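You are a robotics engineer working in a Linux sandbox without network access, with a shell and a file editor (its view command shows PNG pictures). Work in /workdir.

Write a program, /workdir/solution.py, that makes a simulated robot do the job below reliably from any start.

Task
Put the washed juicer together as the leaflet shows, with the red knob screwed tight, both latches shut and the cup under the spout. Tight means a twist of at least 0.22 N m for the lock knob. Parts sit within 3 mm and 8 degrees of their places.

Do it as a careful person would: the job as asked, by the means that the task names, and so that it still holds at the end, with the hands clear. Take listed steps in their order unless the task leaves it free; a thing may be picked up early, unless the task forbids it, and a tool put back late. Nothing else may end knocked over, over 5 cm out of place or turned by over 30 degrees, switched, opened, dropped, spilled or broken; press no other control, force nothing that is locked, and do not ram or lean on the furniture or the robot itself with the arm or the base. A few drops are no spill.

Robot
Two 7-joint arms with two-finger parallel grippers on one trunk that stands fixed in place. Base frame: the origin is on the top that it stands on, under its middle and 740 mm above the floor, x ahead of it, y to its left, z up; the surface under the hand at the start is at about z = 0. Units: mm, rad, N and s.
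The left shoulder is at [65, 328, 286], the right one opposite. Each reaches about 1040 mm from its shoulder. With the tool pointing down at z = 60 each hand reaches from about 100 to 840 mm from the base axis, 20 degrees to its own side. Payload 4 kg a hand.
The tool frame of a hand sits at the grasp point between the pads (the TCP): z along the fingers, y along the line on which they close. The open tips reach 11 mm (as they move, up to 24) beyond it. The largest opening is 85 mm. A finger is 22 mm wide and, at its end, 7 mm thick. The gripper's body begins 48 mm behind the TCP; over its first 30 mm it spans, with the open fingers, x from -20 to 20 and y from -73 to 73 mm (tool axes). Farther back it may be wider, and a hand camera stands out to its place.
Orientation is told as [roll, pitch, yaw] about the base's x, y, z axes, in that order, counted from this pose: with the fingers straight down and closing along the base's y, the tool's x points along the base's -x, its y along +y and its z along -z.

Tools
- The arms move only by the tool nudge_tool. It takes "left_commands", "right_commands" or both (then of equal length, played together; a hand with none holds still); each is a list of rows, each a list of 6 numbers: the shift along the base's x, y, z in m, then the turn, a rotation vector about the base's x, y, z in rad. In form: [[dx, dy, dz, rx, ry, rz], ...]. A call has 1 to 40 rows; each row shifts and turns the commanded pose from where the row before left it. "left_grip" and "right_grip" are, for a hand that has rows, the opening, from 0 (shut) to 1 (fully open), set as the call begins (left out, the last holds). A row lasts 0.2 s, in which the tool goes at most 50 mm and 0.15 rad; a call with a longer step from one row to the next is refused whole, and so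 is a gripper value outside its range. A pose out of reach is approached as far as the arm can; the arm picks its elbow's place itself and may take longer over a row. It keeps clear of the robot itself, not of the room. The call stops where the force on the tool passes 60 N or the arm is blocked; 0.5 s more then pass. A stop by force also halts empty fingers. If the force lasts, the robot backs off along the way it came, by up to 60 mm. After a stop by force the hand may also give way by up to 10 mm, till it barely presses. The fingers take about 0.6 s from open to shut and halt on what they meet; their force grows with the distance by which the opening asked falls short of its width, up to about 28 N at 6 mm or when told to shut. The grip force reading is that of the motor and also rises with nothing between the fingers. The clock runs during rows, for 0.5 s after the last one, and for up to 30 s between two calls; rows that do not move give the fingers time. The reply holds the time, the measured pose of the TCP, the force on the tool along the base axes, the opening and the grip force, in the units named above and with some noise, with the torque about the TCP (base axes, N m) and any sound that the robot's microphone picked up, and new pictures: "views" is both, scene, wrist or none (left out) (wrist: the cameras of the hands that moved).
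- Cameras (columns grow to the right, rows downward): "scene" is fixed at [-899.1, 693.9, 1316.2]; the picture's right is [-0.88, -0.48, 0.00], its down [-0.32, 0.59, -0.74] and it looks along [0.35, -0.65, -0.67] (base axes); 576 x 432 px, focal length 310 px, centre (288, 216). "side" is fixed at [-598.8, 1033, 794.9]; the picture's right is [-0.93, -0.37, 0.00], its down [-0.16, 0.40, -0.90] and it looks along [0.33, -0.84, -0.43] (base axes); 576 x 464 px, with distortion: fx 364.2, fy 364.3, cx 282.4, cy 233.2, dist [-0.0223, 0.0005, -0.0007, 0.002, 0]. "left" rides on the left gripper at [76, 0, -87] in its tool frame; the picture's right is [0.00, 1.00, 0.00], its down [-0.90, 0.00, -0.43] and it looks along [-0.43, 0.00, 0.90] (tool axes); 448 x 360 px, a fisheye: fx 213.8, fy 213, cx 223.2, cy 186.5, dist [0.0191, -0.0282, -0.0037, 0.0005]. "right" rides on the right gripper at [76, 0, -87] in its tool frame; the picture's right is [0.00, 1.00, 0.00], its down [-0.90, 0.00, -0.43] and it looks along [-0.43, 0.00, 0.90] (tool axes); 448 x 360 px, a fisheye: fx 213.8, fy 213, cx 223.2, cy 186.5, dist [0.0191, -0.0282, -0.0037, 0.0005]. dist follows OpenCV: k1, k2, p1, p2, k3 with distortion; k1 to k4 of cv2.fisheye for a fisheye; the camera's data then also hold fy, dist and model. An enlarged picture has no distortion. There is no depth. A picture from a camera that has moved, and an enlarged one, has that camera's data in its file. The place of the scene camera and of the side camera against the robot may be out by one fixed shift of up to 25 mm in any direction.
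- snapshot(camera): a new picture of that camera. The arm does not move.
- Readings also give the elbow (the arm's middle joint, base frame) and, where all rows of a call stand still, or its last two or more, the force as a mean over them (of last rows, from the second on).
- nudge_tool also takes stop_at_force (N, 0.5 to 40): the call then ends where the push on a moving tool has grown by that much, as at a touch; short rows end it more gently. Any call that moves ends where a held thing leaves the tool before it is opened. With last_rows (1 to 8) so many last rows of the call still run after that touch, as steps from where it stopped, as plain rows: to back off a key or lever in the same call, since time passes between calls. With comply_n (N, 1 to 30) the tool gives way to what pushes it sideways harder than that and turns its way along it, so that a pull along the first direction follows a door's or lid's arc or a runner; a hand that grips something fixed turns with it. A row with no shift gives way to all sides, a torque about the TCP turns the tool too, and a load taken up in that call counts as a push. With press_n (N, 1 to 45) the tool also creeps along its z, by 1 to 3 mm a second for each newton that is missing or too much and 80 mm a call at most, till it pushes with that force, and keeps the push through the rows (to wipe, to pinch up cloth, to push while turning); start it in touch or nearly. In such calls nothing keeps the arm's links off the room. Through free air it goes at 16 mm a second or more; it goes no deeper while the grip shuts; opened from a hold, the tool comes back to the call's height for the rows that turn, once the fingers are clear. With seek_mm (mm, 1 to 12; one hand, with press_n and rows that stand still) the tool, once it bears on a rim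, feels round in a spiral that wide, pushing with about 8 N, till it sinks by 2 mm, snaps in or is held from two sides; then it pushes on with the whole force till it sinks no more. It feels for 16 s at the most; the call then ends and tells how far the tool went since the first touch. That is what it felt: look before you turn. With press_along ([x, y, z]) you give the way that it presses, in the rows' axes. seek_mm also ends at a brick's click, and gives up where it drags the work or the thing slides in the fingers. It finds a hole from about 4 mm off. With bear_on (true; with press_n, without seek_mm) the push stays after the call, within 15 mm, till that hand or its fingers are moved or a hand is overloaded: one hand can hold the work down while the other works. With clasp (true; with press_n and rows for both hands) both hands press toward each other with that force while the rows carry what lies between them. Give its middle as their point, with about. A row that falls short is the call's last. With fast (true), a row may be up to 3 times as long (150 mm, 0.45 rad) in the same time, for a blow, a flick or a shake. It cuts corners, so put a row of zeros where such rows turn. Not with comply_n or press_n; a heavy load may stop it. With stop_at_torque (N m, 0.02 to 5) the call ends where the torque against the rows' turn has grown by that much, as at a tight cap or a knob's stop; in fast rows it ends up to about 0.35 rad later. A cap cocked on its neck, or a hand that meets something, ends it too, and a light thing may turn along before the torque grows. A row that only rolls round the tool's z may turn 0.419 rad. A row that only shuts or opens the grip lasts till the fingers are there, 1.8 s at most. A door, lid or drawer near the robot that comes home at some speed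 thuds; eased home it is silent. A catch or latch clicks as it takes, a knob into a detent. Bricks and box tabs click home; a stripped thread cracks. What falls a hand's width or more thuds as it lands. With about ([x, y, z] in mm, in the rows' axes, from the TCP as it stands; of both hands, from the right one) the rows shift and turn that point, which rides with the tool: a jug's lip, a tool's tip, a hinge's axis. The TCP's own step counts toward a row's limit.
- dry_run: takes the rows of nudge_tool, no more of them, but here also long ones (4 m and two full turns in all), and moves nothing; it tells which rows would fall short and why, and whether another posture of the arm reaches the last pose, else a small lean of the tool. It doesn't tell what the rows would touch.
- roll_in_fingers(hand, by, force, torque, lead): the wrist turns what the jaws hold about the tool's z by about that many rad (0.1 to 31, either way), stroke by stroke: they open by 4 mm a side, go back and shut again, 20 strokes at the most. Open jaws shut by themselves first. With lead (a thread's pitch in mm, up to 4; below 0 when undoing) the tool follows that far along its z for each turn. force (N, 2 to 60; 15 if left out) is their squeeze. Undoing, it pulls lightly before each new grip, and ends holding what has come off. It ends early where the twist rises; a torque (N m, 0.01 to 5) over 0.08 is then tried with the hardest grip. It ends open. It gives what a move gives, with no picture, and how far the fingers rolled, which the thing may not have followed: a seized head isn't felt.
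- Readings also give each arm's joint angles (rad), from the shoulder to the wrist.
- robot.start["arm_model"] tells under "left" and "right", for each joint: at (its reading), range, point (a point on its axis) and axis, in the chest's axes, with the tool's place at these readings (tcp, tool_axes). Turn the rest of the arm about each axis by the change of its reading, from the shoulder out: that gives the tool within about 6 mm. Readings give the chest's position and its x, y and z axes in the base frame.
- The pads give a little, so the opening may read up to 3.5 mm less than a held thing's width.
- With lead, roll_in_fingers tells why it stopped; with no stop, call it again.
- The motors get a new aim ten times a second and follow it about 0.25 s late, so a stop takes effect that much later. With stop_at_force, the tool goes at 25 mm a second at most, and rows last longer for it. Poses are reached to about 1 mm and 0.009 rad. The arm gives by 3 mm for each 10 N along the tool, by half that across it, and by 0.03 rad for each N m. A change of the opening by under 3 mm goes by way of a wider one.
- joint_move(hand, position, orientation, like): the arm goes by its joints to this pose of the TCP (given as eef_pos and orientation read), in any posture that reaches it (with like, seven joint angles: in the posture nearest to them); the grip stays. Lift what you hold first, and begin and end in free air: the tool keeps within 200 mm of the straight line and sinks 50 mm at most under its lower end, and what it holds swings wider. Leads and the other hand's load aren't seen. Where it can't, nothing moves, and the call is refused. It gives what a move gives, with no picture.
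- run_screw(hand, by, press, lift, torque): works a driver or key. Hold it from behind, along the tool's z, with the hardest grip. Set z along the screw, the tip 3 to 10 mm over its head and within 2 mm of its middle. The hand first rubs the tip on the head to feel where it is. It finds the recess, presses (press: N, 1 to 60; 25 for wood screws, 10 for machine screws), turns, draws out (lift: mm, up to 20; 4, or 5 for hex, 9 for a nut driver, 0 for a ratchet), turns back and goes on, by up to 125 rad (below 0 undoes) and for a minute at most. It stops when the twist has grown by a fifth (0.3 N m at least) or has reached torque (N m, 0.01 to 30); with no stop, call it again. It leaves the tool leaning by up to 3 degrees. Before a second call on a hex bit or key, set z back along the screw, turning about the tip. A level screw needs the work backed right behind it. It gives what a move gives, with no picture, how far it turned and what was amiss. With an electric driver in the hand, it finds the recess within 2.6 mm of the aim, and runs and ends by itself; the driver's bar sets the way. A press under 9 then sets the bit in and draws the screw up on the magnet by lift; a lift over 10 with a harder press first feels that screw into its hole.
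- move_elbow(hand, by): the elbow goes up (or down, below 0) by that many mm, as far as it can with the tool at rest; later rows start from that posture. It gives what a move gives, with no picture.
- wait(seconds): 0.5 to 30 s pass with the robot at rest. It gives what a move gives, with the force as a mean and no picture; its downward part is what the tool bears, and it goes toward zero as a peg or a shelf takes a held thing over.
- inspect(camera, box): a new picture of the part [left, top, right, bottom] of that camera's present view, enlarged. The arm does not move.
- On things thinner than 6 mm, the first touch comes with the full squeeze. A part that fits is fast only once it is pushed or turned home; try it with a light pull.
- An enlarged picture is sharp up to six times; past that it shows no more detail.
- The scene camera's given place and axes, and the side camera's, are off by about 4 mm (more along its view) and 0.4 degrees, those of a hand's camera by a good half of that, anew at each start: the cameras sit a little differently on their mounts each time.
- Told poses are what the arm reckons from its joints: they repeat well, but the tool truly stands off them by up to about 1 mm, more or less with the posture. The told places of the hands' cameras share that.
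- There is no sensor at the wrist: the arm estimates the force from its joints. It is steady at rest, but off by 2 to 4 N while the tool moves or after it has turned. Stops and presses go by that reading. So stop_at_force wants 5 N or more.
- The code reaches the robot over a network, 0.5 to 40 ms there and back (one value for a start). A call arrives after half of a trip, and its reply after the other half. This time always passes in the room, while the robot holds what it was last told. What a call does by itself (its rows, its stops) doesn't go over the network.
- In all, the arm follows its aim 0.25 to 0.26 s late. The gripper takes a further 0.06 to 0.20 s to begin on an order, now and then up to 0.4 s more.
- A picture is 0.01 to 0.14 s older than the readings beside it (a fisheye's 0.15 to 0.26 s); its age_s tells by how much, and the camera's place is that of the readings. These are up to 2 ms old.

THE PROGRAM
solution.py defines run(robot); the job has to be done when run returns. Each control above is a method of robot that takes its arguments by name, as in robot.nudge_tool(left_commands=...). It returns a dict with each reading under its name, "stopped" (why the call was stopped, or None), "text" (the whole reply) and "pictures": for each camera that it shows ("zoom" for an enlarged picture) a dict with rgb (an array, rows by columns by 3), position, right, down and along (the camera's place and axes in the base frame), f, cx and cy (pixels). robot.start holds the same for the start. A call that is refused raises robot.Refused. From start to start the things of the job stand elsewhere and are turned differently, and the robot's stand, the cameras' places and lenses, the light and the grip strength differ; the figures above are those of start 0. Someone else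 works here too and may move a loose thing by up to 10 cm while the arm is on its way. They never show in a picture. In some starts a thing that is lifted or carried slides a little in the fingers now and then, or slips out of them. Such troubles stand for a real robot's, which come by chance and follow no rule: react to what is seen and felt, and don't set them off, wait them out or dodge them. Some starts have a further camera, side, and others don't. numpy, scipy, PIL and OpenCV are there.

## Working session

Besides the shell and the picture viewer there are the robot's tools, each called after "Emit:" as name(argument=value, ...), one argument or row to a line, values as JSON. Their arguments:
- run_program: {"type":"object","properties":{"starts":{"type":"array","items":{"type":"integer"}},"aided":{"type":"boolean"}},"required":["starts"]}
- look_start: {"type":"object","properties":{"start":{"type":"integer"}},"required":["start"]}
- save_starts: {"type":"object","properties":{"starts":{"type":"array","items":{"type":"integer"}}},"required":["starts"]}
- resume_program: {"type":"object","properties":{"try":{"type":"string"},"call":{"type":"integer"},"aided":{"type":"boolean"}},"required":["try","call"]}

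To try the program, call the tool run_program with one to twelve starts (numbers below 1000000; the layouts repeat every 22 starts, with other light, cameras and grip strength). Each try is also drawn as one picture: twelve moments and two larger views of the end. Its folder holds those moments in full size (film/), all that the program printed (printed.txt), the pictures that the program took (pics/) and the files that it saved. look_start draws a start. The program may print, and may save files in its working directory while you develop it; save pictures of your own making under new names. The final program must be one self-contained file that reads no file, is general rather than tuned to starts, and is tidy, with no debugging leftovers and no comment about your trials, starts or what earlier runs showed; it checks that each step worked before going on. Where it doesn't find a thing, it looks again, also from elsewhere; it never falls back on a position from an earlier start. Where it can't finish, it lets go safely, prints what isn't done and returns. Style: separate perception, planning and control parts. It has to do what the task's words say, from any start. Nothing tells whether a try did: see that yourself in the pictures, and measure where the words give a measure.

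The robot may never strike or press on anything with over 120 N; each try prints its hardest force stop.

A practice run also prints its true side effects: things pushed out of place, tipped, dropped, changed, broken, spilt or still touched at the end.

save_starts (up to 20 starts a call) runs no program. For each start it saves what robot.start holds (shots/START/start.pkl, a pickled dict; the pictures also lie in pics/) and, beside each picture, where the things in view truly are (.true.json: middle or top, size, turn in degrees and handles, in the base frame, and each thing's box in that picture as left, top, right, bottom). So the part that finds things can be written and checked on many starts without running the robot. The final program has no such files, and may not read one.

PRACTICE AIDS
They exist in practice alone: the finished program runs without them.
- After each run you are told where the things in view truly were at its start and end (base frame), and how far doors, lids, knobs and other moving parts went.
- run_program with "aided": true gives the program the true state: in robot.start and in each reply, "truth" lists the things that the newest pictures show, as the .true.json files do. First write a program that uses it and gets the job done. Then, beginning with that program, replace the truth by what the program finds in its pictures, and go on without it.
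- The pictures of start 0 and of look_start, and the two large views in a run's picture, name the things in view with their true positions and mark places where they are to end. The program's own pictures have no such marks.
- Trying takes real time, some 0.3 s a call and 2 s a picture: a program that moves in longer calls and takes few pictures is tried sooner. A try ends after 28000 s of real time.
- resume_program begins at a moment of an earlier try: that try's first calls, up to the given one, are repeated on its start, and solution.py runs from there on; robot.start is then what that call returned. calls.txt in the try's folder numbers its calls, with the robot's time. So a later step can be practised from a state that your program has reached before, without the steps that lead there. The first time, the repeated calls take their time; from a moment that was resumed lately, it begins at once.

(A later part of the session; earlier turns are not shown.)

```bash
cd /workdir && cat src/f_planning.py
```

```text
from e_search import *

# ======================================================================================
# Planning, part 1: what the arms reach and what they keep clear of
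# ======================================================================================

SWIVELS = np.radians([0, 20, -20, 40, -40, 60, -60])
LEAST_MARGIN = np.array([0.1, 0.1, 0.1, 0.08, 0.1, 0.06, 0.2])
LEAST_BEND = 0.3
MAST_BALLS = np.array([(0, 0, z, 20) for z in range(120, 800, 30)] + [(30, 0, 900, 95)], float)


class Arm:
    """One arm, taken as a ball shoulder, an elbow and a ball wrist."""

    def __init__(self, start, hand):
        model = start["arm_model"][hand]
        chest = frame(start["chest position"], np.array(start["chest axes"]).T)
        self.limits = np.array(model["range"])
        carried, points, axes = chest, [], []
        for reading, point, axis in zip(model["at"], model["point"], model["axis"]):
            points.append(apply(carried, point))
            axes.append(carried[:3, :3] @ axis)
            carried = carried @ frame(point, rot(-reading * unit(axis))) @ shift(*-np.array(point))
        stretched = carried @ frame(model["tcp"], np.array(model["tool_axes"]).T)
        self.signs = np.sign([axis[1] + axis[2] for axis in axes])
        self.shoulder = np.array([*points[0][:2], points[1][2]])
        self.upper, self.fore, self.hand = np.diff([points[1][2], points[3][2], points[5][2], stretched[2, 3]])
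        self.stretched = stretched[:3, :3]

    def bearing(self, point):
        return math.atan2(point[1] - self.shoulder[1], point[0] - self.shoulder[0])

    def postures(self, tools):
        """Joint angles and elbows for each tool pose and each swivel of the elbow."""
        wrist = tools[:, :3, 3] - self.hand * tools[:, :3, 2] - self.shoulder
        span = np.linalg.norm(wrist, axis=1)
        line = unit(wrist)
        side = unit(np.cross(UP, line))
        lift = np.arccos(np.clip((self.upper ** 2 + span ** 2 - self.fore ** 2) / (2 * self.upper * span), -1, 1))
        outward = np.cos(SWIVELS)[:, None] * np.cross(line, side)[:, None] + np.sin(SWIVELS)[:, None] * side[:, None]
        upper = (np.cos(lift)[:, None] * line)[:, None] + np.sin(lift)[:, None, None] * outward
        fore = unit(wrist[:, None] - self.upper * upper)
        heading = np.arctan2(line[:, 1], line[:, 0])[:, None]
        q1 = heading + wrap(np.arctan2(upper[..., 1], upper[..., 0]) - heading, math.pi)
        q2 = np.arctan2(upper[..., 0] * np.cos(q1) + upper[..., 1] * np.sin(q1), upper[..., 2])
        axes = axis_turns(2, q1) @ axis_turns(1, q2)
        fore = np.einsum("nkji,nkj->nki", axes, fore)
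        q3, q4 = np.arctan2(fore[..., 1], fore[..., 0]), np.arccos(np.clip(fore[..., 2], -1, 1))
        axes = axes @ axis_turns(2, q3) @ axis_turns(1, q4)
        rest = np.swapaxes(axes, -1, -2) @ (tools[:, :3, :3] @ self.stretched.T)[:, None]
        q5, q7 = np.arctan2(rest[..., 1, 2], rest[..., 0, 2]), np.arctan2(rest[..., 2, 1], -rest[..., 2, 0])
        q6 = np.arccos(np.clip(rest[..., 2, 2], -1, 1))
        return np.stack([wrap(q1), q2, q3, q4, q5, q6, q7], -1) * self.signs, self.shoulder + self.upper * upper

    def balls(self, tools, elbows):
        """The upper arm, forearm and hand as rows of x, y, z and radius; six, five and seven of them."""
        wrist = tools[..., :3, 3] - self.hand * tools[..., :3, 2]
        camera = tools[..., :3, :3] @ (62, 0, -135) + tools[..., :3, 3]
        tcp = tools[..., :3, 3]
        rows = [(self.shoulder + s * (elbows - self.shoulder), 58) for s in np.linspace(0.15, 1, 6)]
        rows += [(elbows + s * (wrist - elbows), 52) for s in np.linspace(0.2, 1, 5)]
        rows += [(wrist + s * (tcp - wrist), r) for s, r in ((0.17, 48), (0.34, 46), (0.5, 46), (0.66, 50), (0.8, 60), (0.97, 30))]
        rows += [(camera, 48)]
        return np.stack([np.concatenate([np.broadcast_to(p, elbows.shape), np.full(elbows.shape[:-1] + (1,), r)], -1)
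                         for p, r in rows], -2)

    def reach(self, tools, obstacles):
        """For each tool pose: how awkward the best posture is (infinite if there is none), and that posture."""
        angles, elbows = self.postures(tools)
        margin = np.minimum(angles - self.limits[:, 0], self.limits[:, 1] - angles) - LEAST_MARGIN
        margin[..., 3] = np.minimum(margin[..., 3], angles[..., 3] - LEAST_BEND)
        balls = self.balls(tools[:, None], elbows).astype(np.float32)
        room = np.minimum(ball_gap(balls[..., :14, :], obstacles.astype(np.float32)), ball_gap(balls[..., 11:, :], balls[..., :4, :]))
        cost = 1.5 * np.exp(-np.maximum(margin, 0) / 0.15).sum(-1) + 3 * np.exp(-np.maximum(room, 0) / 20) + 1.5 * SWIVELS ** 2
        cost[(margin < 0).any(-1) | (room < 5)] = np.inf
        best = (np.arange(len(tools)), cost.argmin(1))
        return cost[best], angles[best]


def ball_gap(these, those):
    """The narrowest gap between two sets of balls."""
    a, b = these[..., :, None, :], those[..., None, :, :]
    apart = np.sqrt(sum((a[..., k] - b[..., k]) ** 2 for k in range(3)))
    return (apart - a[..., 3] - b[..., 3]).min((-1, -2))


CUBE_CORNERS = np.array(list(itertools.product((-1, 1), repeat=3)), float)
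FAR_ENOUGH = 25.0


def hand_clearance(tools, opening, cloud, enough=FAR_ENOUGH):
    """For each tool pose, the distance from the hand to the nearest point of the cloud, up to `enough`."""
    poses, sizes = (array.astype(np.float32) for array in hand_boxes(round(opening)))
    corners = hand_corners(tools, opening)
    cloud = cloud[cloud[:, 2] > corners[..., 2].min() - enough]
    cloud = cloud[((cloud > corners.min((0, 1)) - enough) & (cloud < corners.max((0, 1)) + enough)).all(1)]
    out = np.full(len(tools), float(enough))
    for k, tool in enumerate(tools):
        x, y, z = inverse(tool)[:3].astype(np.float32) @ np.vstack([cloud.T, np.ones(len(cloud), np.float32)])
        x_, y = np.abs(x), np.abs(y)
        near = (y < 76 + enough) & (z < 25 + enough) & ((x_ < 20 + enough) | ((z < enough - 70) & (x_ < 102 + enough)))
        local = np.column_stack([x[near], y[near], z[near]])
        beyond = np.abs((local - poses[:, None, :3, 3]) @ poses[:, :3, :3]) - sizes[:, None]
        outside = np.maximum(np.maximum(beyond[..., 0], beyond[..., 1]), beyond[..., 2])
        near = outside < enough
        distance = np.linalg.norm(np.maximum(beyond[near], 0), axis=-1) + np.minimum(outside[near], 0)
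        out[k] = distance.min(initial=enough)
    return out


@functools.lru_cache(maxsize=None)
def box_corners(opening):
    half = np.array([apply(pose, CUBE_CORNERS * size) for pose, size in zip(*hand_boxes(opening))])
    return np.concatenate([half, half * (1, -1, 1)], 1).reshape(-1, 3)


def hand_corners(tools, opening):
    """The corners of the hand's boxes at each tool pose; the first 32 are those of the fingers."""
    tools = np.asarray(tools)
    return box_corners(round(opening)) @ np.swapaxes(tools[:, :3, :3], 1, 2) + tools[:, None, :3, 3]


def glide(poses, step=12.0):
    """The poses with more in between, no farther apart than `step` mm or its worth in turning."""
    out = [poses[0]]
    for a, b in zip(poses, poses[1:]):
        distance, angle = gap(a, b)
        count = max(1, math.ceil(max(distance, 320 * angle) / step))
        out += [between(a, b, (k + 1) / count) for k in range(count)]
    return np.array(out)


class Scene:
    """Where things are believed to be."""

    def __init__(self, arms):
        self.arms = arms
        self.things = {"mast": (MAST, np.eye(4))}
        self.things.update({f"{hand} foot": (ARM_FOOT, shift(*arm.shoulder[:2])) for hand, arm in arms.items()})
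        self.clutter = np.zeros((0, 3))
        self.wall = 700.0
        self.idle = {}
        self.assembly = [MOTOR.name]

    def put(self, part, pose):
        self.things[part.name] = (part.shape, pose)

    def take(self, part):
        self.things.pop(part.name, None)

    def pose(self, part):
        return self.things[part.name][1] if part.name in self.things else None

    def put_latch(self, side, angle):
        name = f"latch {side}"
        self.things[name] = (LATCH, self.pose(MOTOR) @ latch_pose(side, angle))
        self.assembly += [name] * (name not in self.assembly)

    def assembly_shape(self):
        """The juicer as built so far, in the motor unit's frame."""
        back = inverse(self.pose(MOTOR))
        return functools.reduce(Shape.__add__, (shape.moved(back @ pose) for shape, pose in map(self.things.get, self.assembly)))

    def assembly_height(self):
        return self.assembly_shape().triangles[..., 2].max()

    def move_assembly(self, motor):
        change = motor @ inverse(self.pose(MOTOR))
        for name in self.assembly:
            shape, pose = self.things[name]
            self.things[name] = (shape, frame((change @ pose)[:3, 3], rot(rotvec((change @ pose)[:3, :3]))))

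    def solids(self, about, without):
        """The triangles of the things around a spot, but for those named."""
        return np.concatenate([shape.solid(pose) for name, (shape, pose) in self.things.items()
                               if name not in without and np.linalg.norm(pose[:2, 3] - about[:2]) < 330] + [np.zeros((0, 3, 3))])

    def seats(self, part):
        """The poses in which the part is home."""
        seat = self.pose(part.mate) @ part.seat
        return [upright(*seat[:3, 3], yaw_of(seat) + angle) for angle in part.turns()]

    def is_table(self, spot):
        return True

    def cloud(self, about, reach, without=None, spacing=3.0):
        """Points on everything within `reach` of the spot `about` on the table."""
        clouds = [self.clutter]
        for name, (shape, pose) in self.things.items():
            if name != without and np.linalg.norm(pose[:2, 3] - about[:2]) < reach + 250:
                clouds.append(apply(pose, shape.skin(spacing if shape not in (LEAFLET, MAST, ARM_FOOT) else 8.0)))
        cloud = np.concatenate(clouds)
        return cloud[np.linalg.norm(cloud[:, :2] - about[:2], axis=1) < reach].astype(np.float32)

    def reach(self, hand, tools):
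        """Arm.reach, with the mast and the other arm in the way."""
        other = HANDS[1 - HANDS.index(hand)]
        tools = np.asarray(tools).reshape(-1, 4, 4)
        _, first, index = np.unique(np.round(tools.reshape(-1, 16), 2) + 0.0, axis=0, return_index=True, return_inverse=True)
        obstacles = np.concatenate([MAST_BALLS, self.idle[other]])
        cost, angles = map(np.concatenate, zip(*(self.arms[hand].reach(tools[first[k:k + 200]], obstacles)
                                                 for k in range(0, len(first), 200))))
        return cost[index.ravel()], angles[index.ravel()]

    def room(self, tools, opening):
        """For each tool pose, how far the hand behind its fingers keeps from the table and the wall."""
        corners = hand_corners(tools, opening)[:, 32:]
        return np.minimum(corners[..., 2].min(1) - 3, self.wall - corners[..., 0].max(1))

    def clearance(self, tools, opening, cloud, enough=FAR_ENOUGH):
        return np.minimum(hand_clearance(tools, opening, cloud, enough), self.room(tools, opening))

    def rest_pose(self, hand):
        arm = self.arms[hand]
        bearing = math.copysign(1.25, arm.shoulder[1])
        return frame((*(arm.shoulder + polar(340, bearing))[:2], 380), rot((0, 0, bearing + math.pi / 2)) @ TOOL_DOWN)

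    def rest_balls(self, hand):
        tool = self.rest_pose(hand)
        return self.arms[hand].balls(tool, self.arms[hand].postures(tool[None])[1][0, 0])

    def route(self, hand, start, posture, goal, opening, load=None):
        """Tool poses from `start` to `goal` through free air, or None. `load` is a cloud in the tool's frame."""
        cost, goal_posture = self.reach(hand, goal)
        if not np.isfinite(cost[0]):
            return None
        middle = (start[:3, 3] + goal[:3, 3]) / 2
        cloud = self.cloud(middle, gap(start, goal)[0] / 2 + 450, spacing=8.0)
        tree = cKDTree(cloud)

        def clearance(tools):
            free = self.clearance(tools, opening, cloud)
            if load is not None:
                points = np.array([apply(tool, load) for tool in tools])
                near = tree.query(points, distance_upper_bound=FAR_ENOUGH)[0].min(1)
                free = np.minimum(free, np.minimum(near, points[..., 2].min(1)))
            return free

        at_ends = clearance([start, goal])
        for way in sorted(ways(self.arms[hand], start, goal, goal_posture[0, 6] - posture[6]), key=way_length):
            cost, angles = self.reach(hand, way[1:])
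            usable = np.flatnonzero(np.isfinite(cost))
            if len(usable) < len(cost) - usable[0] or usable[0] > 3 or np.abs(np.diff(angles[usable, 6])).max(initial=0) > 2:
                continue
            dense = glide(way, 22)
            from_ends = np.linalg.norm(dense[:, None, :3, 3] - [start[:3, 3], goal[:3, 3]], axis=-1)
            needed = np.minimum((at_ends + 0.15 * from_ends).min(1), 20) - 2
            if all((clearance(dense[k::5]) > needed[k::5]).all() for k in range(min(5, len(dense)))):
                return way
        return None


def way_length(way):
    steps = np.diff(way[:, :3, 3], axis=0)
    return np.linalg.norm(steps, axis=1).sum() + 0.3 * np.abs(steps[:, 2]).sum()


def ways(arm, start, goal, roll):
    """Ways that swing round the arm's foot, low or high and tight or wide, while the last joint turns by `roll`."""
    ends = (start, goal)
    bearings = np.array([arm.bearing(end[:3, 3]) for end in ends])
    radii = [np.linalg.norm(end[:2, 3] - arm.shoulder[:2]) for end in ends]
    yaws = np.array([yaw_of(end[:3, :3] @ TOOL_DOWN) for end in ends])
    leans = [rotvec(rot((0, 0, -yaw)) @ end[:3, :3] @ TOOL_DOWN) for yaw, end in zip(yaws, ends)]
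    expected = bearings[1] - bearings[0] - arm.signs[6] * roll
    yaws[1] = yaws[0] + expected + wrap(yaws[1] - yaws[0] - expected)
    s = np.linspace(0, 1, 21)
    direct = [(None, 1.0)]
    raised = list(itertools.product((0, 50, 100, 170, 250), (0.2, 0.6)))
    for (rise, ramp), bulge, upright_ in itertools.product(direct + raised, (0, 90, -90, 180, -180), (0, 1)):
        if rise is None:
            u, z = s, np.interp(s, (0, 1), (start[2, 3], goal[2, 3]))
        else:
            top = max(start[2, 3], goal[2, 3]) + rise
            u = np.clip((s - 0.1) / 0.8, 0, 1) if ramp < 0.5 else s
            z = np.interp(s, (0, ramp, max(ramp, 0.8), 1), (start[2, 3], top, top, goal[2, 3]))
        arch = np.sin(math.pi * u)
        places = polar(np.interp(u, (0, 1), radii) + bulge * arch ** 0.7, np.interp(u, (0, 1), bearings), z)
        lean = (leans[0] + np.outer(u, leans[1] - leans[0])) * (1 - upright_ * arch ** 0.7)[:, None]
        way = np.tile(np.eye(4), (len(s), 1, 1))
        way[:, :3, 3] = places + (*arm.shoulder[:2], 0)
        way[:, :3, :3] = rot(np.outer(np.interp(u, (0, 1), yaws), UP)) @ rot(lean) @ TOOL_DOWN
        yield way


# ======================================================================================
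# Planning, part 2: grasps
# ======================================================================================

PICK_LIFT = 90.0
Pick = collections.namedtuple("Pick", "hand grasp opening lift")
Place = collections.namedtuple("Place", "target lead opening")


def tightness(clearance):
    return max(4 * math.exp(-clearance / 2.5) - 0.17, 0) if clearance > 0.7 else math.inf


class Handling:
    """Chooses how a part is taken from where it stands and brought to one of some targets."""

    def __init__(self, scene, part, pose):
        self.scene, self.part, self.pose = scene, part, pose
        self.grasps = part.grasps
        self.in_part = np.array([grasp.tool for grasp in self.grasps])
        self.around = scene.cloud(pose[:3, 3], 330, without=part.name)
        self.tree = cKDTree(scene.cloud(pose[:3, 3], 280, without=part.name, spacing=8.0))
        self._picks = {}
        tools = pose @ self.in_part
        self.lifts = np.stack([np.broadcast_to(UP, tools[:, :3, 2].shape), -tools[:, :3, 2]], 1) * PICK_LIFT
        self.pick_cost, self.pick_roll = {}, {}
        for hand in HANDS:
            low, angles = scene.reach(hand, tools)
            above = np.repeat(tools[:, None], 2, 1)
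            above[..., :3, 3] += self.lifts
            high = scene.reach(hand, above)[0].reshape(-1, 2)
            self.pick_cost[hand] = (low[:, None] + high) / 2 + [[g.cost, g.cost + 0.05] for g in self.grasps]
            self.pick_roll[hand] = angles[:, 6]

    def fingers(self, tools, grasp, spares, around):
        """The cost and the opening with which the fingers best pass along `tools`."""
        best = (math.inf, FULL_OPENING)
        for spare in sorted({min(spare, grasp.spare) for spare in spares}, reverse=True):
            free = self.scene.clearance(tools[:1], grasp.width + spare, around, 11)[0] - 1
            if free > 0.7:
                free = min(free, self.scene.clearance(tools[1:], grasp.width + spare, around, 11).min() - 1)
            best = min(best, (tightness(min(free, spare / 2)), grasp.width + spare))
            if free > spare / 2 - 3 or free < 2 - spare / 2:
                break
        return best

    def pick(self, index, way):
        """The cost and the opening for one grasp, lifted straight up (way 0) or along the fingers."""
        if (index, way) not in self._picks:
            offsets = np.array([shift(*share * self.lifts[index, way]) for share in (0, 0.1, 0.22, 0.4, 0.65, 1)])
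            tools = offsets @ self.pose @ self.in_part[index]
            cost, opening = self.fingers(tools, self.grasps[index], (24, 16, 9, 5), self.around)
            if np.isfinite(cost):
                cost += self.scraping(offsets @ self.pose, self.tree)
            self._picks[index, way] = (cost, opening)
        return self._picks[index, way]

    def scraping(self, poses, tree):
        """The cost of the part's own way, which starts at rest."""
        points = np.array([apply(pose, self.part.shape.skin(8.0)) for pose in glide(poses)])
        free = tree.query(points, distance_upper_bound=FAR_ENOUGH)[0].min(1)
        return 0.0 if free.min() > min(free[0] - 1, 8) else tightness(free.min() - 4)

    def best(self, targets, leads, barred=(), upright_only=False):
        """The cheapest (cost, Pick, Place), or None.

        `leads` are (cost, shifts): the part passes those shifts from its target, in order, on its way in.
        """
        targets = np.asarray(targets)
        tools = targets[None] @ self.in_part[:, None]
        around = self.scene.cloud(targets[0, :3, 3], 380, without=self.part.name)
        entries = []
        for hand, (number, (lead_cost, lead)) in itertools.product(HANDS, enumerate(leads)):
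            low, angles = self.scene.reach(hand, tools)
            high = self.scene.reach(hand, shift(*lead[0]) @ tools)[0]
            roll = np.abs(angles[:, 6].reshape(tools.shape[:2]) - self.pick_roll[hand][:, None])
            cost = (((low + high) / 2).reshape(tools.shape[:2]) + 0.04 * roll + lead_cost)[..., None] + self.pick_cost[hand][:, None]
            if upright_only:
                cost[self.in_part[:, 2, 2] > -0.999] = np.inf
            entries += [(cost[at], hand, number, *at) for at in zip(*np.nonzero(np.isfinite(cost)))]
        best, places = None, {}
        for cost, hand, number, index, which, way in sorted(entries):
            if best is not None and cost >= best[0]:
                break
            if (hand, index) in barred:
                continue
            lead, key = leads[number][1], (number, (np.round(tools[index, which], 1) + 0.0).tobytes())
            if key not in places:
                places[key] = self.place(self.grasps[index], targets[which], lead, around)
            cost += places[key][0]
            if np.isfinite(cost) and (best is None or cost < best[0]):
                pick_cost, opening = self.pick(index, way)
                if np.isfinite(pick_cost) and (best is None or cost + pick_cost < best[0]):
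                    best = (cost + pick_cost, Pick(hand, index, opening, self.lifts[index, way]),
                            Place(targets[which], lead, places[key][1]))
        return best

    def place(self, grasp, target, lead, around):
        """The cost of bringing the hand in along `lead` and straight up again, and the opening to let go with."""
        tool = target @ grasp.tool
        out = np.array([shift(z=z) @ tool for z in (0, 9, 20, 36, 60, 90)])
        cost, opening = self.fingers(out, grasp, (16, 9, 5), around)
        if np.isfinite(cost) and len(lead) > 1:
            way_in = glide([shift(*offset) @ tool for offset in lead] + [tool], 18)
            cost += tightness(self.scene.clearance(way_in, grasp.width, around, 11).min() - 1)
        return cost, opening

    def relay(self, finish, barred=()):
        """A move to a free spot on the table from which `finish(handling)` finds a good way home, or None."""
        best = None
        for spot in free_spots(self.scene, self.part)[:5]:
            stands = [upright(*spot, 0, a) @ shift(*-self.part.middle[:2]) for a in ALL_ROUND[::2]]
            for _ in range(3):
                first = self.best(stands, [(0.0, [UP * 70])], barred)
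                if first is None:
                    break
                second = finish(Handling(self.scene, self.part, first[2].target))
                if second is not None and (best is None or first[0] + second[0] < best[0]):
                    best = (first[0] + second[0], *first[1:])
                if not self.part.period or (second is not None and second[0] < 2.5):
                    break
                stands = [stand for stand in stands if gap(stand, first[2].target)[1] > 0.6]
            if best is not None and best[0] < 5:
                break
        return best


def free_spots(scene, part):
    """Spots on the table where the part could stand, the roomiest and handiest first."""
    motor = scene.pose(MOTOR)[:2, 3]
    grid = np.stack(np.meshgrid(np.arange(120, scene.wall - 120, 15), np.arange(-900, 500, 15)), -1).reshape(-1, 2)
    cloud = scene.cloud(motor, 2000, without=part.name, spacing=8.0)
    room = cKDTree(cloud[:, :2]).query(grid)[0] - np.linalg.norm(part.shape.skin(8.0)[:, :2] - part.middle[:2], axis=1).max()
    handy = []
    for arm in scene.arms.values():
        distance = np.linalg.norm(grid - arm.shoulder[:2], axis=1)
        handy.append(np.maximum(np.maximum(330 - distance, distance - 580), 0) / 40)
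    nearest = np.argmin([np.linalg.norm(motor - arm.shoulder[:2]) for arm in scene.arms.values()])
    cost = (4 * np.exp(-room / 22) + handy[nearest] + 0.15 * np.minimum(handy[1 - nearest], 6)
            + np.linalg.norm(grid - (motor + scene.pose(part)[:2, 3]) / 2, axis=1) / 400)
    spots = []
    for k in np.argsort(cost):
        if room[k] > 15 and scene.is_table(grid[k]) and all(np.linalg.norm(grid[k] - spot) > 110 for spot in spots):
            spots.append(grid[k])
            if len(spots) == 6:
                break
    return spots


RELAY_COST = 2.5


def plan_step(scene, part, barred=()):
    """The next move of a part as (Pick, Place, whether that takes it home), or None."""
    motor = scene.pose(MOTOR)
    seats = scene.seats(part)
    leads = [(0.0, [UP * part.hover])]
    if part is DRAWER:
        leads = [((70 - run) / 40, [(0, -run, part.hover), (0, -run, 2.5)]) for run in (70, 45, 25, 8)]
    if part is TIP:
        leads = [(0.0, [(31, 0, part.hover), (31, 0, 0)])]
    leads = [(cost, np.array(shifts, float) @ motor[:3, :3].T) for cost, shifts in leads]
    if part is DRAWER:
        others = Scene(scene.arms)
        others.things = {name: thing for name, thing in scene.things.items() if name not in (MOTOR.name, part.name)}
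        tree = cKDTree(others.cloud(motor[:3, 3], 450, spacing=8.0))
        leads = [(cost, lead) for cost, lead in leads[:-1]
                 if tree.query([apply(pose, part.shape.skin(8.0)) for pose in glide([shift(*s) @ seats[0] for s in lead] + seats)]
                               )[0].min() > 9] + leads[-1:]

    def finish(handling, barred=()):
        return handling.best(seats, leads, barred, upright_only=part is KNOB)

    handling = Handling(scene, part, scene.pose(part))
    direct = finish(handling, barred)
    if direct is None or direct[0] > RELAY_COST + 2:
        relay = handling.relay(finish, barred)
        if relay is not None and (direct is None or relay[0] + RELAY_COST < direct[0]):
            return relay[1], relay[2], False
    return None if direct is None else (direct[1], direct[2], True)


def plan_latch(scene, side):
    """The hand and the poses of its shut fingers that push a latch home from outside."""
    motor, options = scene.pose(MOTOR), []
    outward, lengthwise = side * motor[:3, 0], motor[:3, 1]
    heads = np.array([apply(motor @ latch_pose(side, angle), LATCH_HEAD) for angle in np.linspace(LATCH_OPEN, -0.02, 8)])
    heads = np.vstack([heads[0] + 9 * outward, heads])
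    around = scene.cloud(heads[0], 330, without=f"latch {side}")
    for flip, lean, sway in itertools.product((1, -1), np.radians([0, 12, -12, 25]), np.radians([0, 15, -15, 30, -30])):
        axes = rot(sway * outward) @ rot(lean * side * lengthwise) @ tool_frame((0, 0, 0), -UP, flip * lengthwise)[:3, :3]
        offset = axes @ (math.copysign(PAD_HALF_WIDTH, axes[:, 0] @ outward), 0, 13 - finger_reach(0))
        tools = np.array([frame(head + offset, axes) for head in heads])
        way = np.concatenate([[shift(z=60) @ tools[0]], tools[::3], [shift(z=60) @ tools[-1]]])
        fixed = tightness(scene.clearance(way, 0, around).min() - 2) + (lean / 0.4) ** 2 + (sway / 0.4) ** 2
        options += [(fixed + scene.reach(hand, way)[0].mean(), hand, tools) for hand in HANDS]
    cost, hand, tools = min(options, key=lambda option: option[0])
    return (hand, tools) if np.isfinite(cost) else None
```

```bash
cd /workdir && cat src/g_control.py src/h_job.py
```

```text
from f_planning import *

# ======================================================================================
# Control, part 1: one hand
# ======================================================================================

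ROWS_PER_CALL = 40
STILL = [0.0] * 6
Load = collections.namedtuple("Load", "part pose grasp")


class Mishap(Exception):
    """Something did not go as planned."""


def rows_along(poses, step, spin):
    """Rows through the poses, of up to `step` mm and `spin` rad each, that start and end gently."""
    marks = np.cumsum([0] + [max(distance / step, angle / spin, 1e-9) for distance, angle in map(gap, poses, poses[1:])])
    shares = np.ones(1) if marks[-1] <= 1 else np.r_[0.5, np.ones(math.ceil(marks[-1]) - 1), 0.5]
    places = np.interp(np.cumsum(shares) / shares.sum() * marks[-1], marks, np.arange(len(poses)))
    index = np.minimum(places.astype(int), len(poses) - 2)
    stops = [poses[0]] + [between(poses[k], poses[k + 1], place - k) for k, place in zip(index, places)]
    return [[*map(float, (b[:3, 3] - a[:3, 3]) / 1000), *map(float, rotvec(b[:3, :3] @ a[:3, :3].T))]
            for a, b in zip(stops, stops[1:])]


class Hand:
    """One arm with its gripper and its camera."""

    def __init__(self, robot, name):
        self.robot, self.name = robot, name
        self.load = None
        self.mount, self.calibrated = np.eye(4), False
        self.read(robot.start)
        self.lens = robot.start["pictures"][name]
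        self.camera = inverse(self.tool) @ camera_pose(self.lens)

    def read(self, reply):
        own = {key[len(self.name) + 1:]: value for key, value in reply.items() if key.startswith(self.name + "_")}
        self.tool = frame(own["eef_pos"], Rotation.from_euler("xyz", own["orientation"]).as_matrix() @ TOOL_DOWN)
        self.posture, self.elbow = np.array(own["joint angles"]), np.array(own["elbow"])
        self.width, self.force, self.torque = own["width"], np.array(own["contact_force"]), np.array(own["ft_torque"])
        self.stopped, self.text = reply.get("stopped"), reply.get("text", "")

    def nudge(self, rows, opening=None, **options):
        if opening is not None:
            options[f"{self.name}_grip"] = float(np.clip(opening / FULL_OPENING, 0, 1))
        self.read(self.robot.nudge_tool(**{f"{self.name}_commands": rows}, **options))

    def grip(self, opening):
        self.nudge([STILL], opening)

    def follow(self, poses, step=42.0, spin=0.135, opening=None, **options):
        """Runs through the poses; tells whether nothing stopped the hand."""
        rows = rows_along([self.tool, *poses], step, spin)
        for k in range(0, len(rows), ROWS_PER_CALL):
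            self.nudge(rows[k:k + ROWS_PER_CALL], None if k else opening, **options)
            if self.stopped:
                return False
        return True

    def go(self, pose, step=25.0, within=0.45, **options):
        """Moves straight to the pose and corrects what is left over."""
        for _ in range(3):
            distance, angle = gap(self.tool, pose)
            if distance < within and angle < within / 60:
                break
            if not self.follow([pose], step, 0.11, **options):
                raise Mishap(f"the {self.name} hand was stopped: {self.stopped}")
        if gap(self.tool, pose)[0] > 4:
            raise Mishap(f"the {self.name} hand falls short of its aim")

    def reaches(self, poses):
        rows = rows_along([self.tool, *poses], 130, 0.4)[:ROWS_PER_CALL]
        return "fall short" not in self.robot.dry_run(**{f"{self.name}_commands": rows})["text"]

    def swing(self, pose, posture=None):
        """Moves by the joints; tells whether the arm got there."""
        orientation = Rotation.from_matrix(pose[:3, :3] @ TOOL_DOWN).as_euler("xyz")
        like = {} if posture is None else {"like": posture.tolist()}
        try:
            self.read(self.robot.joint_move(hand=self.name, position=pose[:3, 3].tolist(), orientation=orientation.tolist(), **like))
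        except self.robot.Refused:
            return False
        return gap(self.tool, pose)[0] < 10

    def press(self, direction, force, rows=5, **options):
        self.nudge([STILL] * rows, press_n=force, press_along=unit(direction).tolist(), **options)

    def picture(self, box):
        """That part of the camera's picture, enlarged."""
        blockers = apply(self.tool, finger_triangles(round(min(self.width, FULL_OPENING))))
        return View(self.robot.inspect(camera=self.name, box=box)["pictures"]["zoom"], self.mount, blockers)

    def look(self, point, radius):
        """A view of all within `radius` of the point, or None if that lies outside the picture."""
        centre = apply(inverse(self.tool @ self.camera @ self.mount), point)
        sideways = unit(np.cross(centre, (0, 1, 0)))
        rim = centre + polar(radius, ALL_ROUND)[:, :2] @ [sideways, np.cross(unit(centre), sideways)]
        off_axis = np.arccos(unit(rim)[:, 2])
        bent = off_axis * np.polyval([*self.lens["dist"][::-1], 1], off_axis ** 2)
        pixels = unit(rim[:, :2]) * bent[:, None] * (self.lens["f"], self.lens["fy"]) + (self.lens["cx"], self.lens["cy"])
        size = np.array(self.lens["rgb"].shape[1::-1])
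        low, high = np.clip(pixels.min(0), (25, 8), size - 25), np.clip(pixels.max(0), (25, 8), size - 25)
        return self.picture(np.r_[low, high].round().astype(int).tolist()) if (high - low > 15).all() else None
from g_control import *

# ======================================================================================
# Control, part 2: the job
# ======================================================================================

ON_TABLE = (5, 5, 0.7, 0.004, 0.004, 0.1)
IN_FINGERS = (2.5, 2.5, 0.6, 0.02, 0.03, 0.08)
SEATED = (1.5, 1.5, 2.0, 0.02, 0.02, 0.05)


def note(*words):
    pass


def level(pose):
    return upright(*pose[:2, 3], 0, yaw_of(pose))


class Job:
    def __init__(self, robot):
        self.robot = robot
        self.hands = {name: Hand(robot, name) for name in HANDS}
        self.scene = Scene({name: Arm(robot.start, name) for name in HANDS})
        self.scene.idle = {name: self.scene.rest_balls(name) for name in HANDS}
        self.busy = None

    # ---- moving about

    def use(self, name):
        """Gives the table over to one hand."""
        hand = self.hands[name]
        if self.busy not in (None, hand):
            self.park(self.busy)
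        self.busy = hand
        if not hand.calibrated:
            self.calibrate(hand)
        return hand

    def park(self, hand):
        self.travel(hand, self.scene.rest_pose(hand.name))

    def travel(self, hand, goal, opening=None):
        """Takes the hand, with what it holds, to the goal through free air."""
        load = None if hand.load is None else apply(hand.load.pose, hand.load.part.shape.skin(8.0))
        way = self.scene.route(hand.name, hand.tool, hand.posture, goal, max(opening or 0, hand.width), load)
        if way is not None and not hand.reaches(way[1:]):
            note("restoring posture")
            self.settle_posture(hand)
            way = way if hand.reaches(way[1:]) else None
        if way is None:
            note("NO WAY; swinging")
            high = [shift(z=max(0, 330 - pose[2, 3])) @ pose for pose in (hand.tool, goal)]
            hand.follow(high[:1], 30, opening=opening)
            cost, posture = self.scene.reach(hand.name, high[1])
            if not hand.swing(high[1], posture[0]):
                raise Mishap(f"the {hand.name} hand finds no way")
            hand.follow([goal], 30)
        elif not hand.follow(way[1:], *((42, 0.135) if load is None else (32, 0.11)), opening=opening):
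            raise Mishap(f"the {hand.name} hand was stopped: {hand.stopped}")
        hand.go(goal, within=2.0)

    def settle_posture(self, hand):
        cost, posture = self.scene.reach(hand.name, hand.tool)
        if np.isfinite(cost[0]) and 0.1 < np.abs(posture[0] - hand.posture).max() < 2.0:
            hand.swing(hand.tool, posture[0])

    # ---- measuring

    def calibrate(self, hand):
        """Finds how the camera truly sits on the hand, from views of one thing with the wrist turned."""
        scene = self.scene
        for part in (MOTOR, BOWL, COVER, DISH, BASKET):
            pose = scene.pose(part)
            if pose is None or part.name in scene.assembly[1:]:
                continue
            shape, top = (scene.assembly_shape(), scene.assembly_height()) if part is MOTOR else (part.shape, part.height)
            spot = apply(pose, (0, part.middle[1] / 2, 0))
            tools = np.array([frame((*spot[:2], max(top + 90, 230)), rot((0, 0, a)) @ TOOL_DOWN) for a in ALL_ROUND])
            cost, angles = scene.reach(hand.name, tools)
            cost[scene.clearance(tools, FULL_OPENING, scene.cloud(spot, 250, spacing=8.0)) < 15] = np.inf
            if np.isfinite(cost).sum() < 12:
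                continue
            views, sign = [], math.copysign(1, hand.posture[6])
            for roll in (2.1 * sign, 0, -2.1 * sign):
                self.travel(hand, tools[np.argmin(np.abs(angles[:, 6] - roll) + 1e3 * np.isinf(cost))], FULL_OPENING)
                hand.nudge([STILL])
                views += [hand.look(apply(pose, part.middle), part.radius + 10), hand.look(apply(pose, (0, 0, top - 20)), 80)]
            others = scene.solids(spot, scene.assembly if part is MOTOR else [part.name])
            pose = locate(views[2:3], shape, pose, 15, 0.1, ON_TABLE, others).pose
            pose = fit(views, shape, level(pose), (5, 5, 0.3, 0.002, 0.002, 0.05), others, (20, 14, 9, 5, 3, 2, 1.5),
                       mount_loose=(3, 3, 3, 0.006, 0.006, 0.006))
            score = agreement(views, shape, pose, others)[0]
            note("calibrated", hand.name, part.name, score, hand.mount[:3, 3], rotvec(hand.mount[:3, :3]))
            self.update(part, level(pose))
            hand.calibrated = True
            return

    def update(self, part, pose):
        if part is MOTOR:
            self.scene.move_assembly(pose)
        else:
            self.scene.put(part, pose)

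    def obstacles(self, hand, spot, without):
        """What may hide things around the spot, the hand's load included."""
        solids = self.scene.solids(spot, without)
        return solids if hand.load is None else np.concatenate([solids, hand.load.part.shape.solid(hand.tool @ hand.load.pose)])

    def sight(self, hand, part, span):
        """Measures a part that stands on the table."""
        pose = level(self.scene.pose(part))
        view = hand.look(apply(pose, part.middle), part.radius + span)
        swing = 0.02 * span if part.period else 0
        found = locate([view], part.shape, pose, span, swing, np.multiply(ON_TABLE, (1, 1, 1, 1, 1, bool(part.period))),
                       self.obstacles(hand, pose[:3, 3], [part.name]))
        note("sight", part, found)
        if found.score < 0.3:
            raise Mishap(f"the {part.name} is not where it was")
        self.scene.put(part, level(found.pose))
        return upright(*found.pose[:3, 3], yaw_of(found.pose))

    def sight_assembly(self, hand, part, point, radius):
        """Measures the juicer as built so far, and then the part's mate in a closer view of the point."""
        scene = self.scene
        motor = level(scene.pose(MOTOR))
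        views = [hand.look(apply(motor, (10, -40, 100)), 150), hand.look(point, radius)]
        others = self.obstacles(hand, motor[:3, 3], scene.assembly)
        found = locate(views, scene.assembly_shape(), motor, 8, 0.04, (4, 4, 0.7, 0.003, 0.003, 0.03), others)
        note("assembly", MOTOR, found)
        if found.score < 0.3:
            raise Mishap("the juicer is not where it was")
        scene.move_assembly(found.pose)
        mate = part.mate
        others = self.obstacles(hand, motor[:3, 3], [mate.name])
        pose = fit(views, mate.shape, scene.pose(mate), (0.8, 0.8, 0.4, 0.002, 0.002, 0.03), others, (3, 2, 1.5))
        note("mate", mate, Finding(pose, *agreement(views, mate.shape, pose, others)))
        self.update(mate, pose)

    def sight_load(self, hand):
        """Measures how the part sits in the fingers."""
        part, held, grasp = hand.load
        pose = hand.tool @ held
        view = hand.look(apply(pose, part.middle), part.radius + 8)
        found = locate([view], part.shape, pose, 5, 0.1, IN_FINGERS, about=hand.tool @ turn(x=math.pi / 2))
        note("load", part, found)
        note("   slid", (grasp.tool @ inverse(hand.tool) @ found.pose)[:3, 3], rotvec((inverse(hand.tool) @ found.pose @ grasp.tool)[:3, :3]),
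             (inverse(hand.tool) @ found.pose @ grasp.tool)[:3, 3], hand.width)
        if found.score < 0.3:
            raise Mishap(f"the {part.name} is not in the fingers")
        hand.load = Load(part, inverse(hand.tool) @ found.pose, grasp)

    # ---- handling

    def take(self, part, pick):
        hand, grasp = self.use(pick.hand), part.grasps[pick.grasp]
        self.travel(hand, shift(*pick.lift) @ self.scene.pose(part) @ grasp.tool, pick.opening)
        tool = self.sight(hand, part, 14) @ grasp.tool
        near = shift(*0.4 * pick.lift)
        if not hand.reaches([near @ tool, tool]):
            self.settle_posture(hand)
        hand.go(near @ tool, within=1.5)
        tool = self.sight(hand, part, 6) @ grasp.tool
        hand.go(near @ tool, within=1.0)
        hand.go(tool, 5, 0.8, stop_at_force=10)
        hand.grip(0)
        note("shut", hand.width, grasp.width)
        if abs(hand.width - grasp.width + 1.5) > 4:
            raise Mishap(f"the fingers missed the {part.name}")
        self.scene.take(part)
        hand.load = Load(part, inverse(grasp.tool), grasp)
        hand.follow([shift(*pick.lift) @ tool], 18)
        self.sight_load(hand)
        return hand

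    def held_at(self, hand, pose):
        """The tool's pose that puts its load at `pose`."""
        return pose @ inverse(hand.load.pose)

    def let_go(self, hand, opening):
        part, held, _ = hand.load
        self.scene.put(part, hand.tool @ held)
        hand.load = None
        hand.grip(opening)
        hand.follow([shift(z=25) @ hand.tool], 10)
        hand.follow([shift(z=45) @ hand.tool], 25)

    def set_down(self, hand, place):
        part = hand.load.part
        self.travel(hand, self.held_at(hand, shift(*place.lead[0]) @ place.target))
        self.sight_load(hand)
        hand.go(self.held_at(hand, shift(z=8) @ place.target), within=1.5)
        hand.follow([self.held_at(hand, shift(z=-1.5) @ place.target)], 2, stop_at_force=7)
        self.let_go(hand, place.opening)
        self.sight(hand, part, 8)

    def aim(self, hand, place):
        """Lines the load up above its seat; gives the seat."""
        part, seat = hand.load.part, place.target
        for _ in range(3):
            self.sight_load(hand)
            self.sight_assembly(hand, part, seat[:3, 3] + UP * min(part.height, part.mouth), min(part.radius + 25, 90))
            held = hand.tool @ hand.load.pose
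            seat = min(self.scene.seats(part), key=lambda option: gap(option, held)[1])
            if not part.period:
                seat = upright(*seat[:3, 3], yaw_of(held))
            above = self.held_at(hand, shift(*place.lead[0]) @ seat)
            distance, angle = gap(hand.tool, above)
            note("aim", distance, angle)
            if distance < 4 and angle < 0.05:
                break
            hand.go(above, within=1.0)
        return seat

    def bring_home(self, hand, place):
        part = hand.load.part
        self.travel(hand, self.held_at(hand, shift(*place.lead[0]) @ place.target))
        seat = self.aim(hand, place)
        tool = self.held_at(hand, seat)
        inward = -unit(place.lead[-1] * ((1, 1, 0) if len(place.lead) > 1 else 1))
        if not hand.reaches([shift(*offset) @ tool for offset in place.lead] + [tool]):
            self.settle_posture(hand)
        if len(place.lead) > 1:
            hand.go(shift(*place.lead[0]) @ tool, within=1.0)
            hand.go(shift(*place.lead[1]) @ tool, 5, stop_at_force=12)
            hand.follow([shift(*(inward * 2 + UP * place.lead[1, 2])) @ tool], 3, stop_at_force=10)
        else:
            hand.go(shift(z=part.mouth + 4) @ tool)
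            hand.follow([shift(z=-2) @ tool], 2, stop_at_force=9)
        note("in", part, Finding(hand.tool @ hand.load.pose, 0, 0), hand.tool[:3, 3] - tool[:3, 3], hand.force, hand.stopped)
        hand.press(inward, 12 if part is not KNOB else 5)
        note("pressed", part, Finding(hand.tool @ hand.load.pose, 0, 0), hand.tool[:3, 3] - tool[:3, 3], hand.force, hand.stopped)
        if part is KNOB:
            self.screw(hand)
        self.let_go(hand, place.opening)
        self.scene.put(part, seat)
        self.check(hand, part)
        self.scene.assembly.append(part.name)

    def screw(self, hand):
        for _ in range(4):
            hand.read(self.robot.roll_in_fingers(hand=hand.name, by=31, force=15, torque=0.3, lead=1.25))
            note("rolled", hand.text, hand.tool[:3, 3])
            if "twist" in hand.text:
                break

    def check(self, hand, part):
        seat = self.scene.pose(part)
        view = hand.look(apply(seat, part.middle), part.radius + 10)
        others = self.obstacles(hand, seat[:3, 3], [part.name])
        found = locate([view], part.shape, seat, 4, 0.05 * bool(part.period), SEATED, others)
        note("check", part, found, (inverse(seat) @ found.pose)[:3, 3])

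    def assemble(self, part):
        for _ in range(3):
            plan = plan_step(self.scene, part)
            if plan is None:
                raise Mishap(f"there is no way to handle the {part.name}")
            pick, place, home = plan
            note("plan", part.name, pick, part.grasps[pick.grasp].tool[:3, 2], part.grasps[pick.grasp].width, place.lead, place.opening, home)
            hand = self.take(part, pick)
            if home:
                return self.bring_home(hand, place)
            self.set_down(hand, place)

    def shut_latch(self, side):
        scene = self.scene
        name, tools = plan_latch(scene, side)
        hand = self.use(name)
        self.travel(hand, shift(z=60) @ tools[0], 0)
        before = scene.pose(MOTOR)
        self.sight_assembly(hand, DISH, apply(before, (0, 0, 180)), 70)
        tools = scene.pose(MOTOR) @ inverse(before) @ tools
        hand.go(tools[0], 5, 1.0, stop_at_force=10)
        hand.follow(tools[1:], 3, stop_at_force=25)
        note("latch", side, (inverse(tools[-1]) @ hand.tool)[:3, 3], hand.force, hand.text[-200:])
        outward = side * scene.pose(MOTOR)[:3, 0]
        hand.follow([shift(*12 * outward) @ hand.tool], 6)
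        hand.follow([shift(z=60) @ hand.tool], 25)
        scene.put_latch(side, 0.0)
        hand.look(apply(scene.pose(MOTOR), (83 * side, -68, 140)), 70)
        note("latched")

    def work(self):
        for part in PARTS:
            if part is DISH:
                for side in (1, -1):
                    self.shut_latch(side)
            self.assemble(part)
        self.park(self.busy)
```

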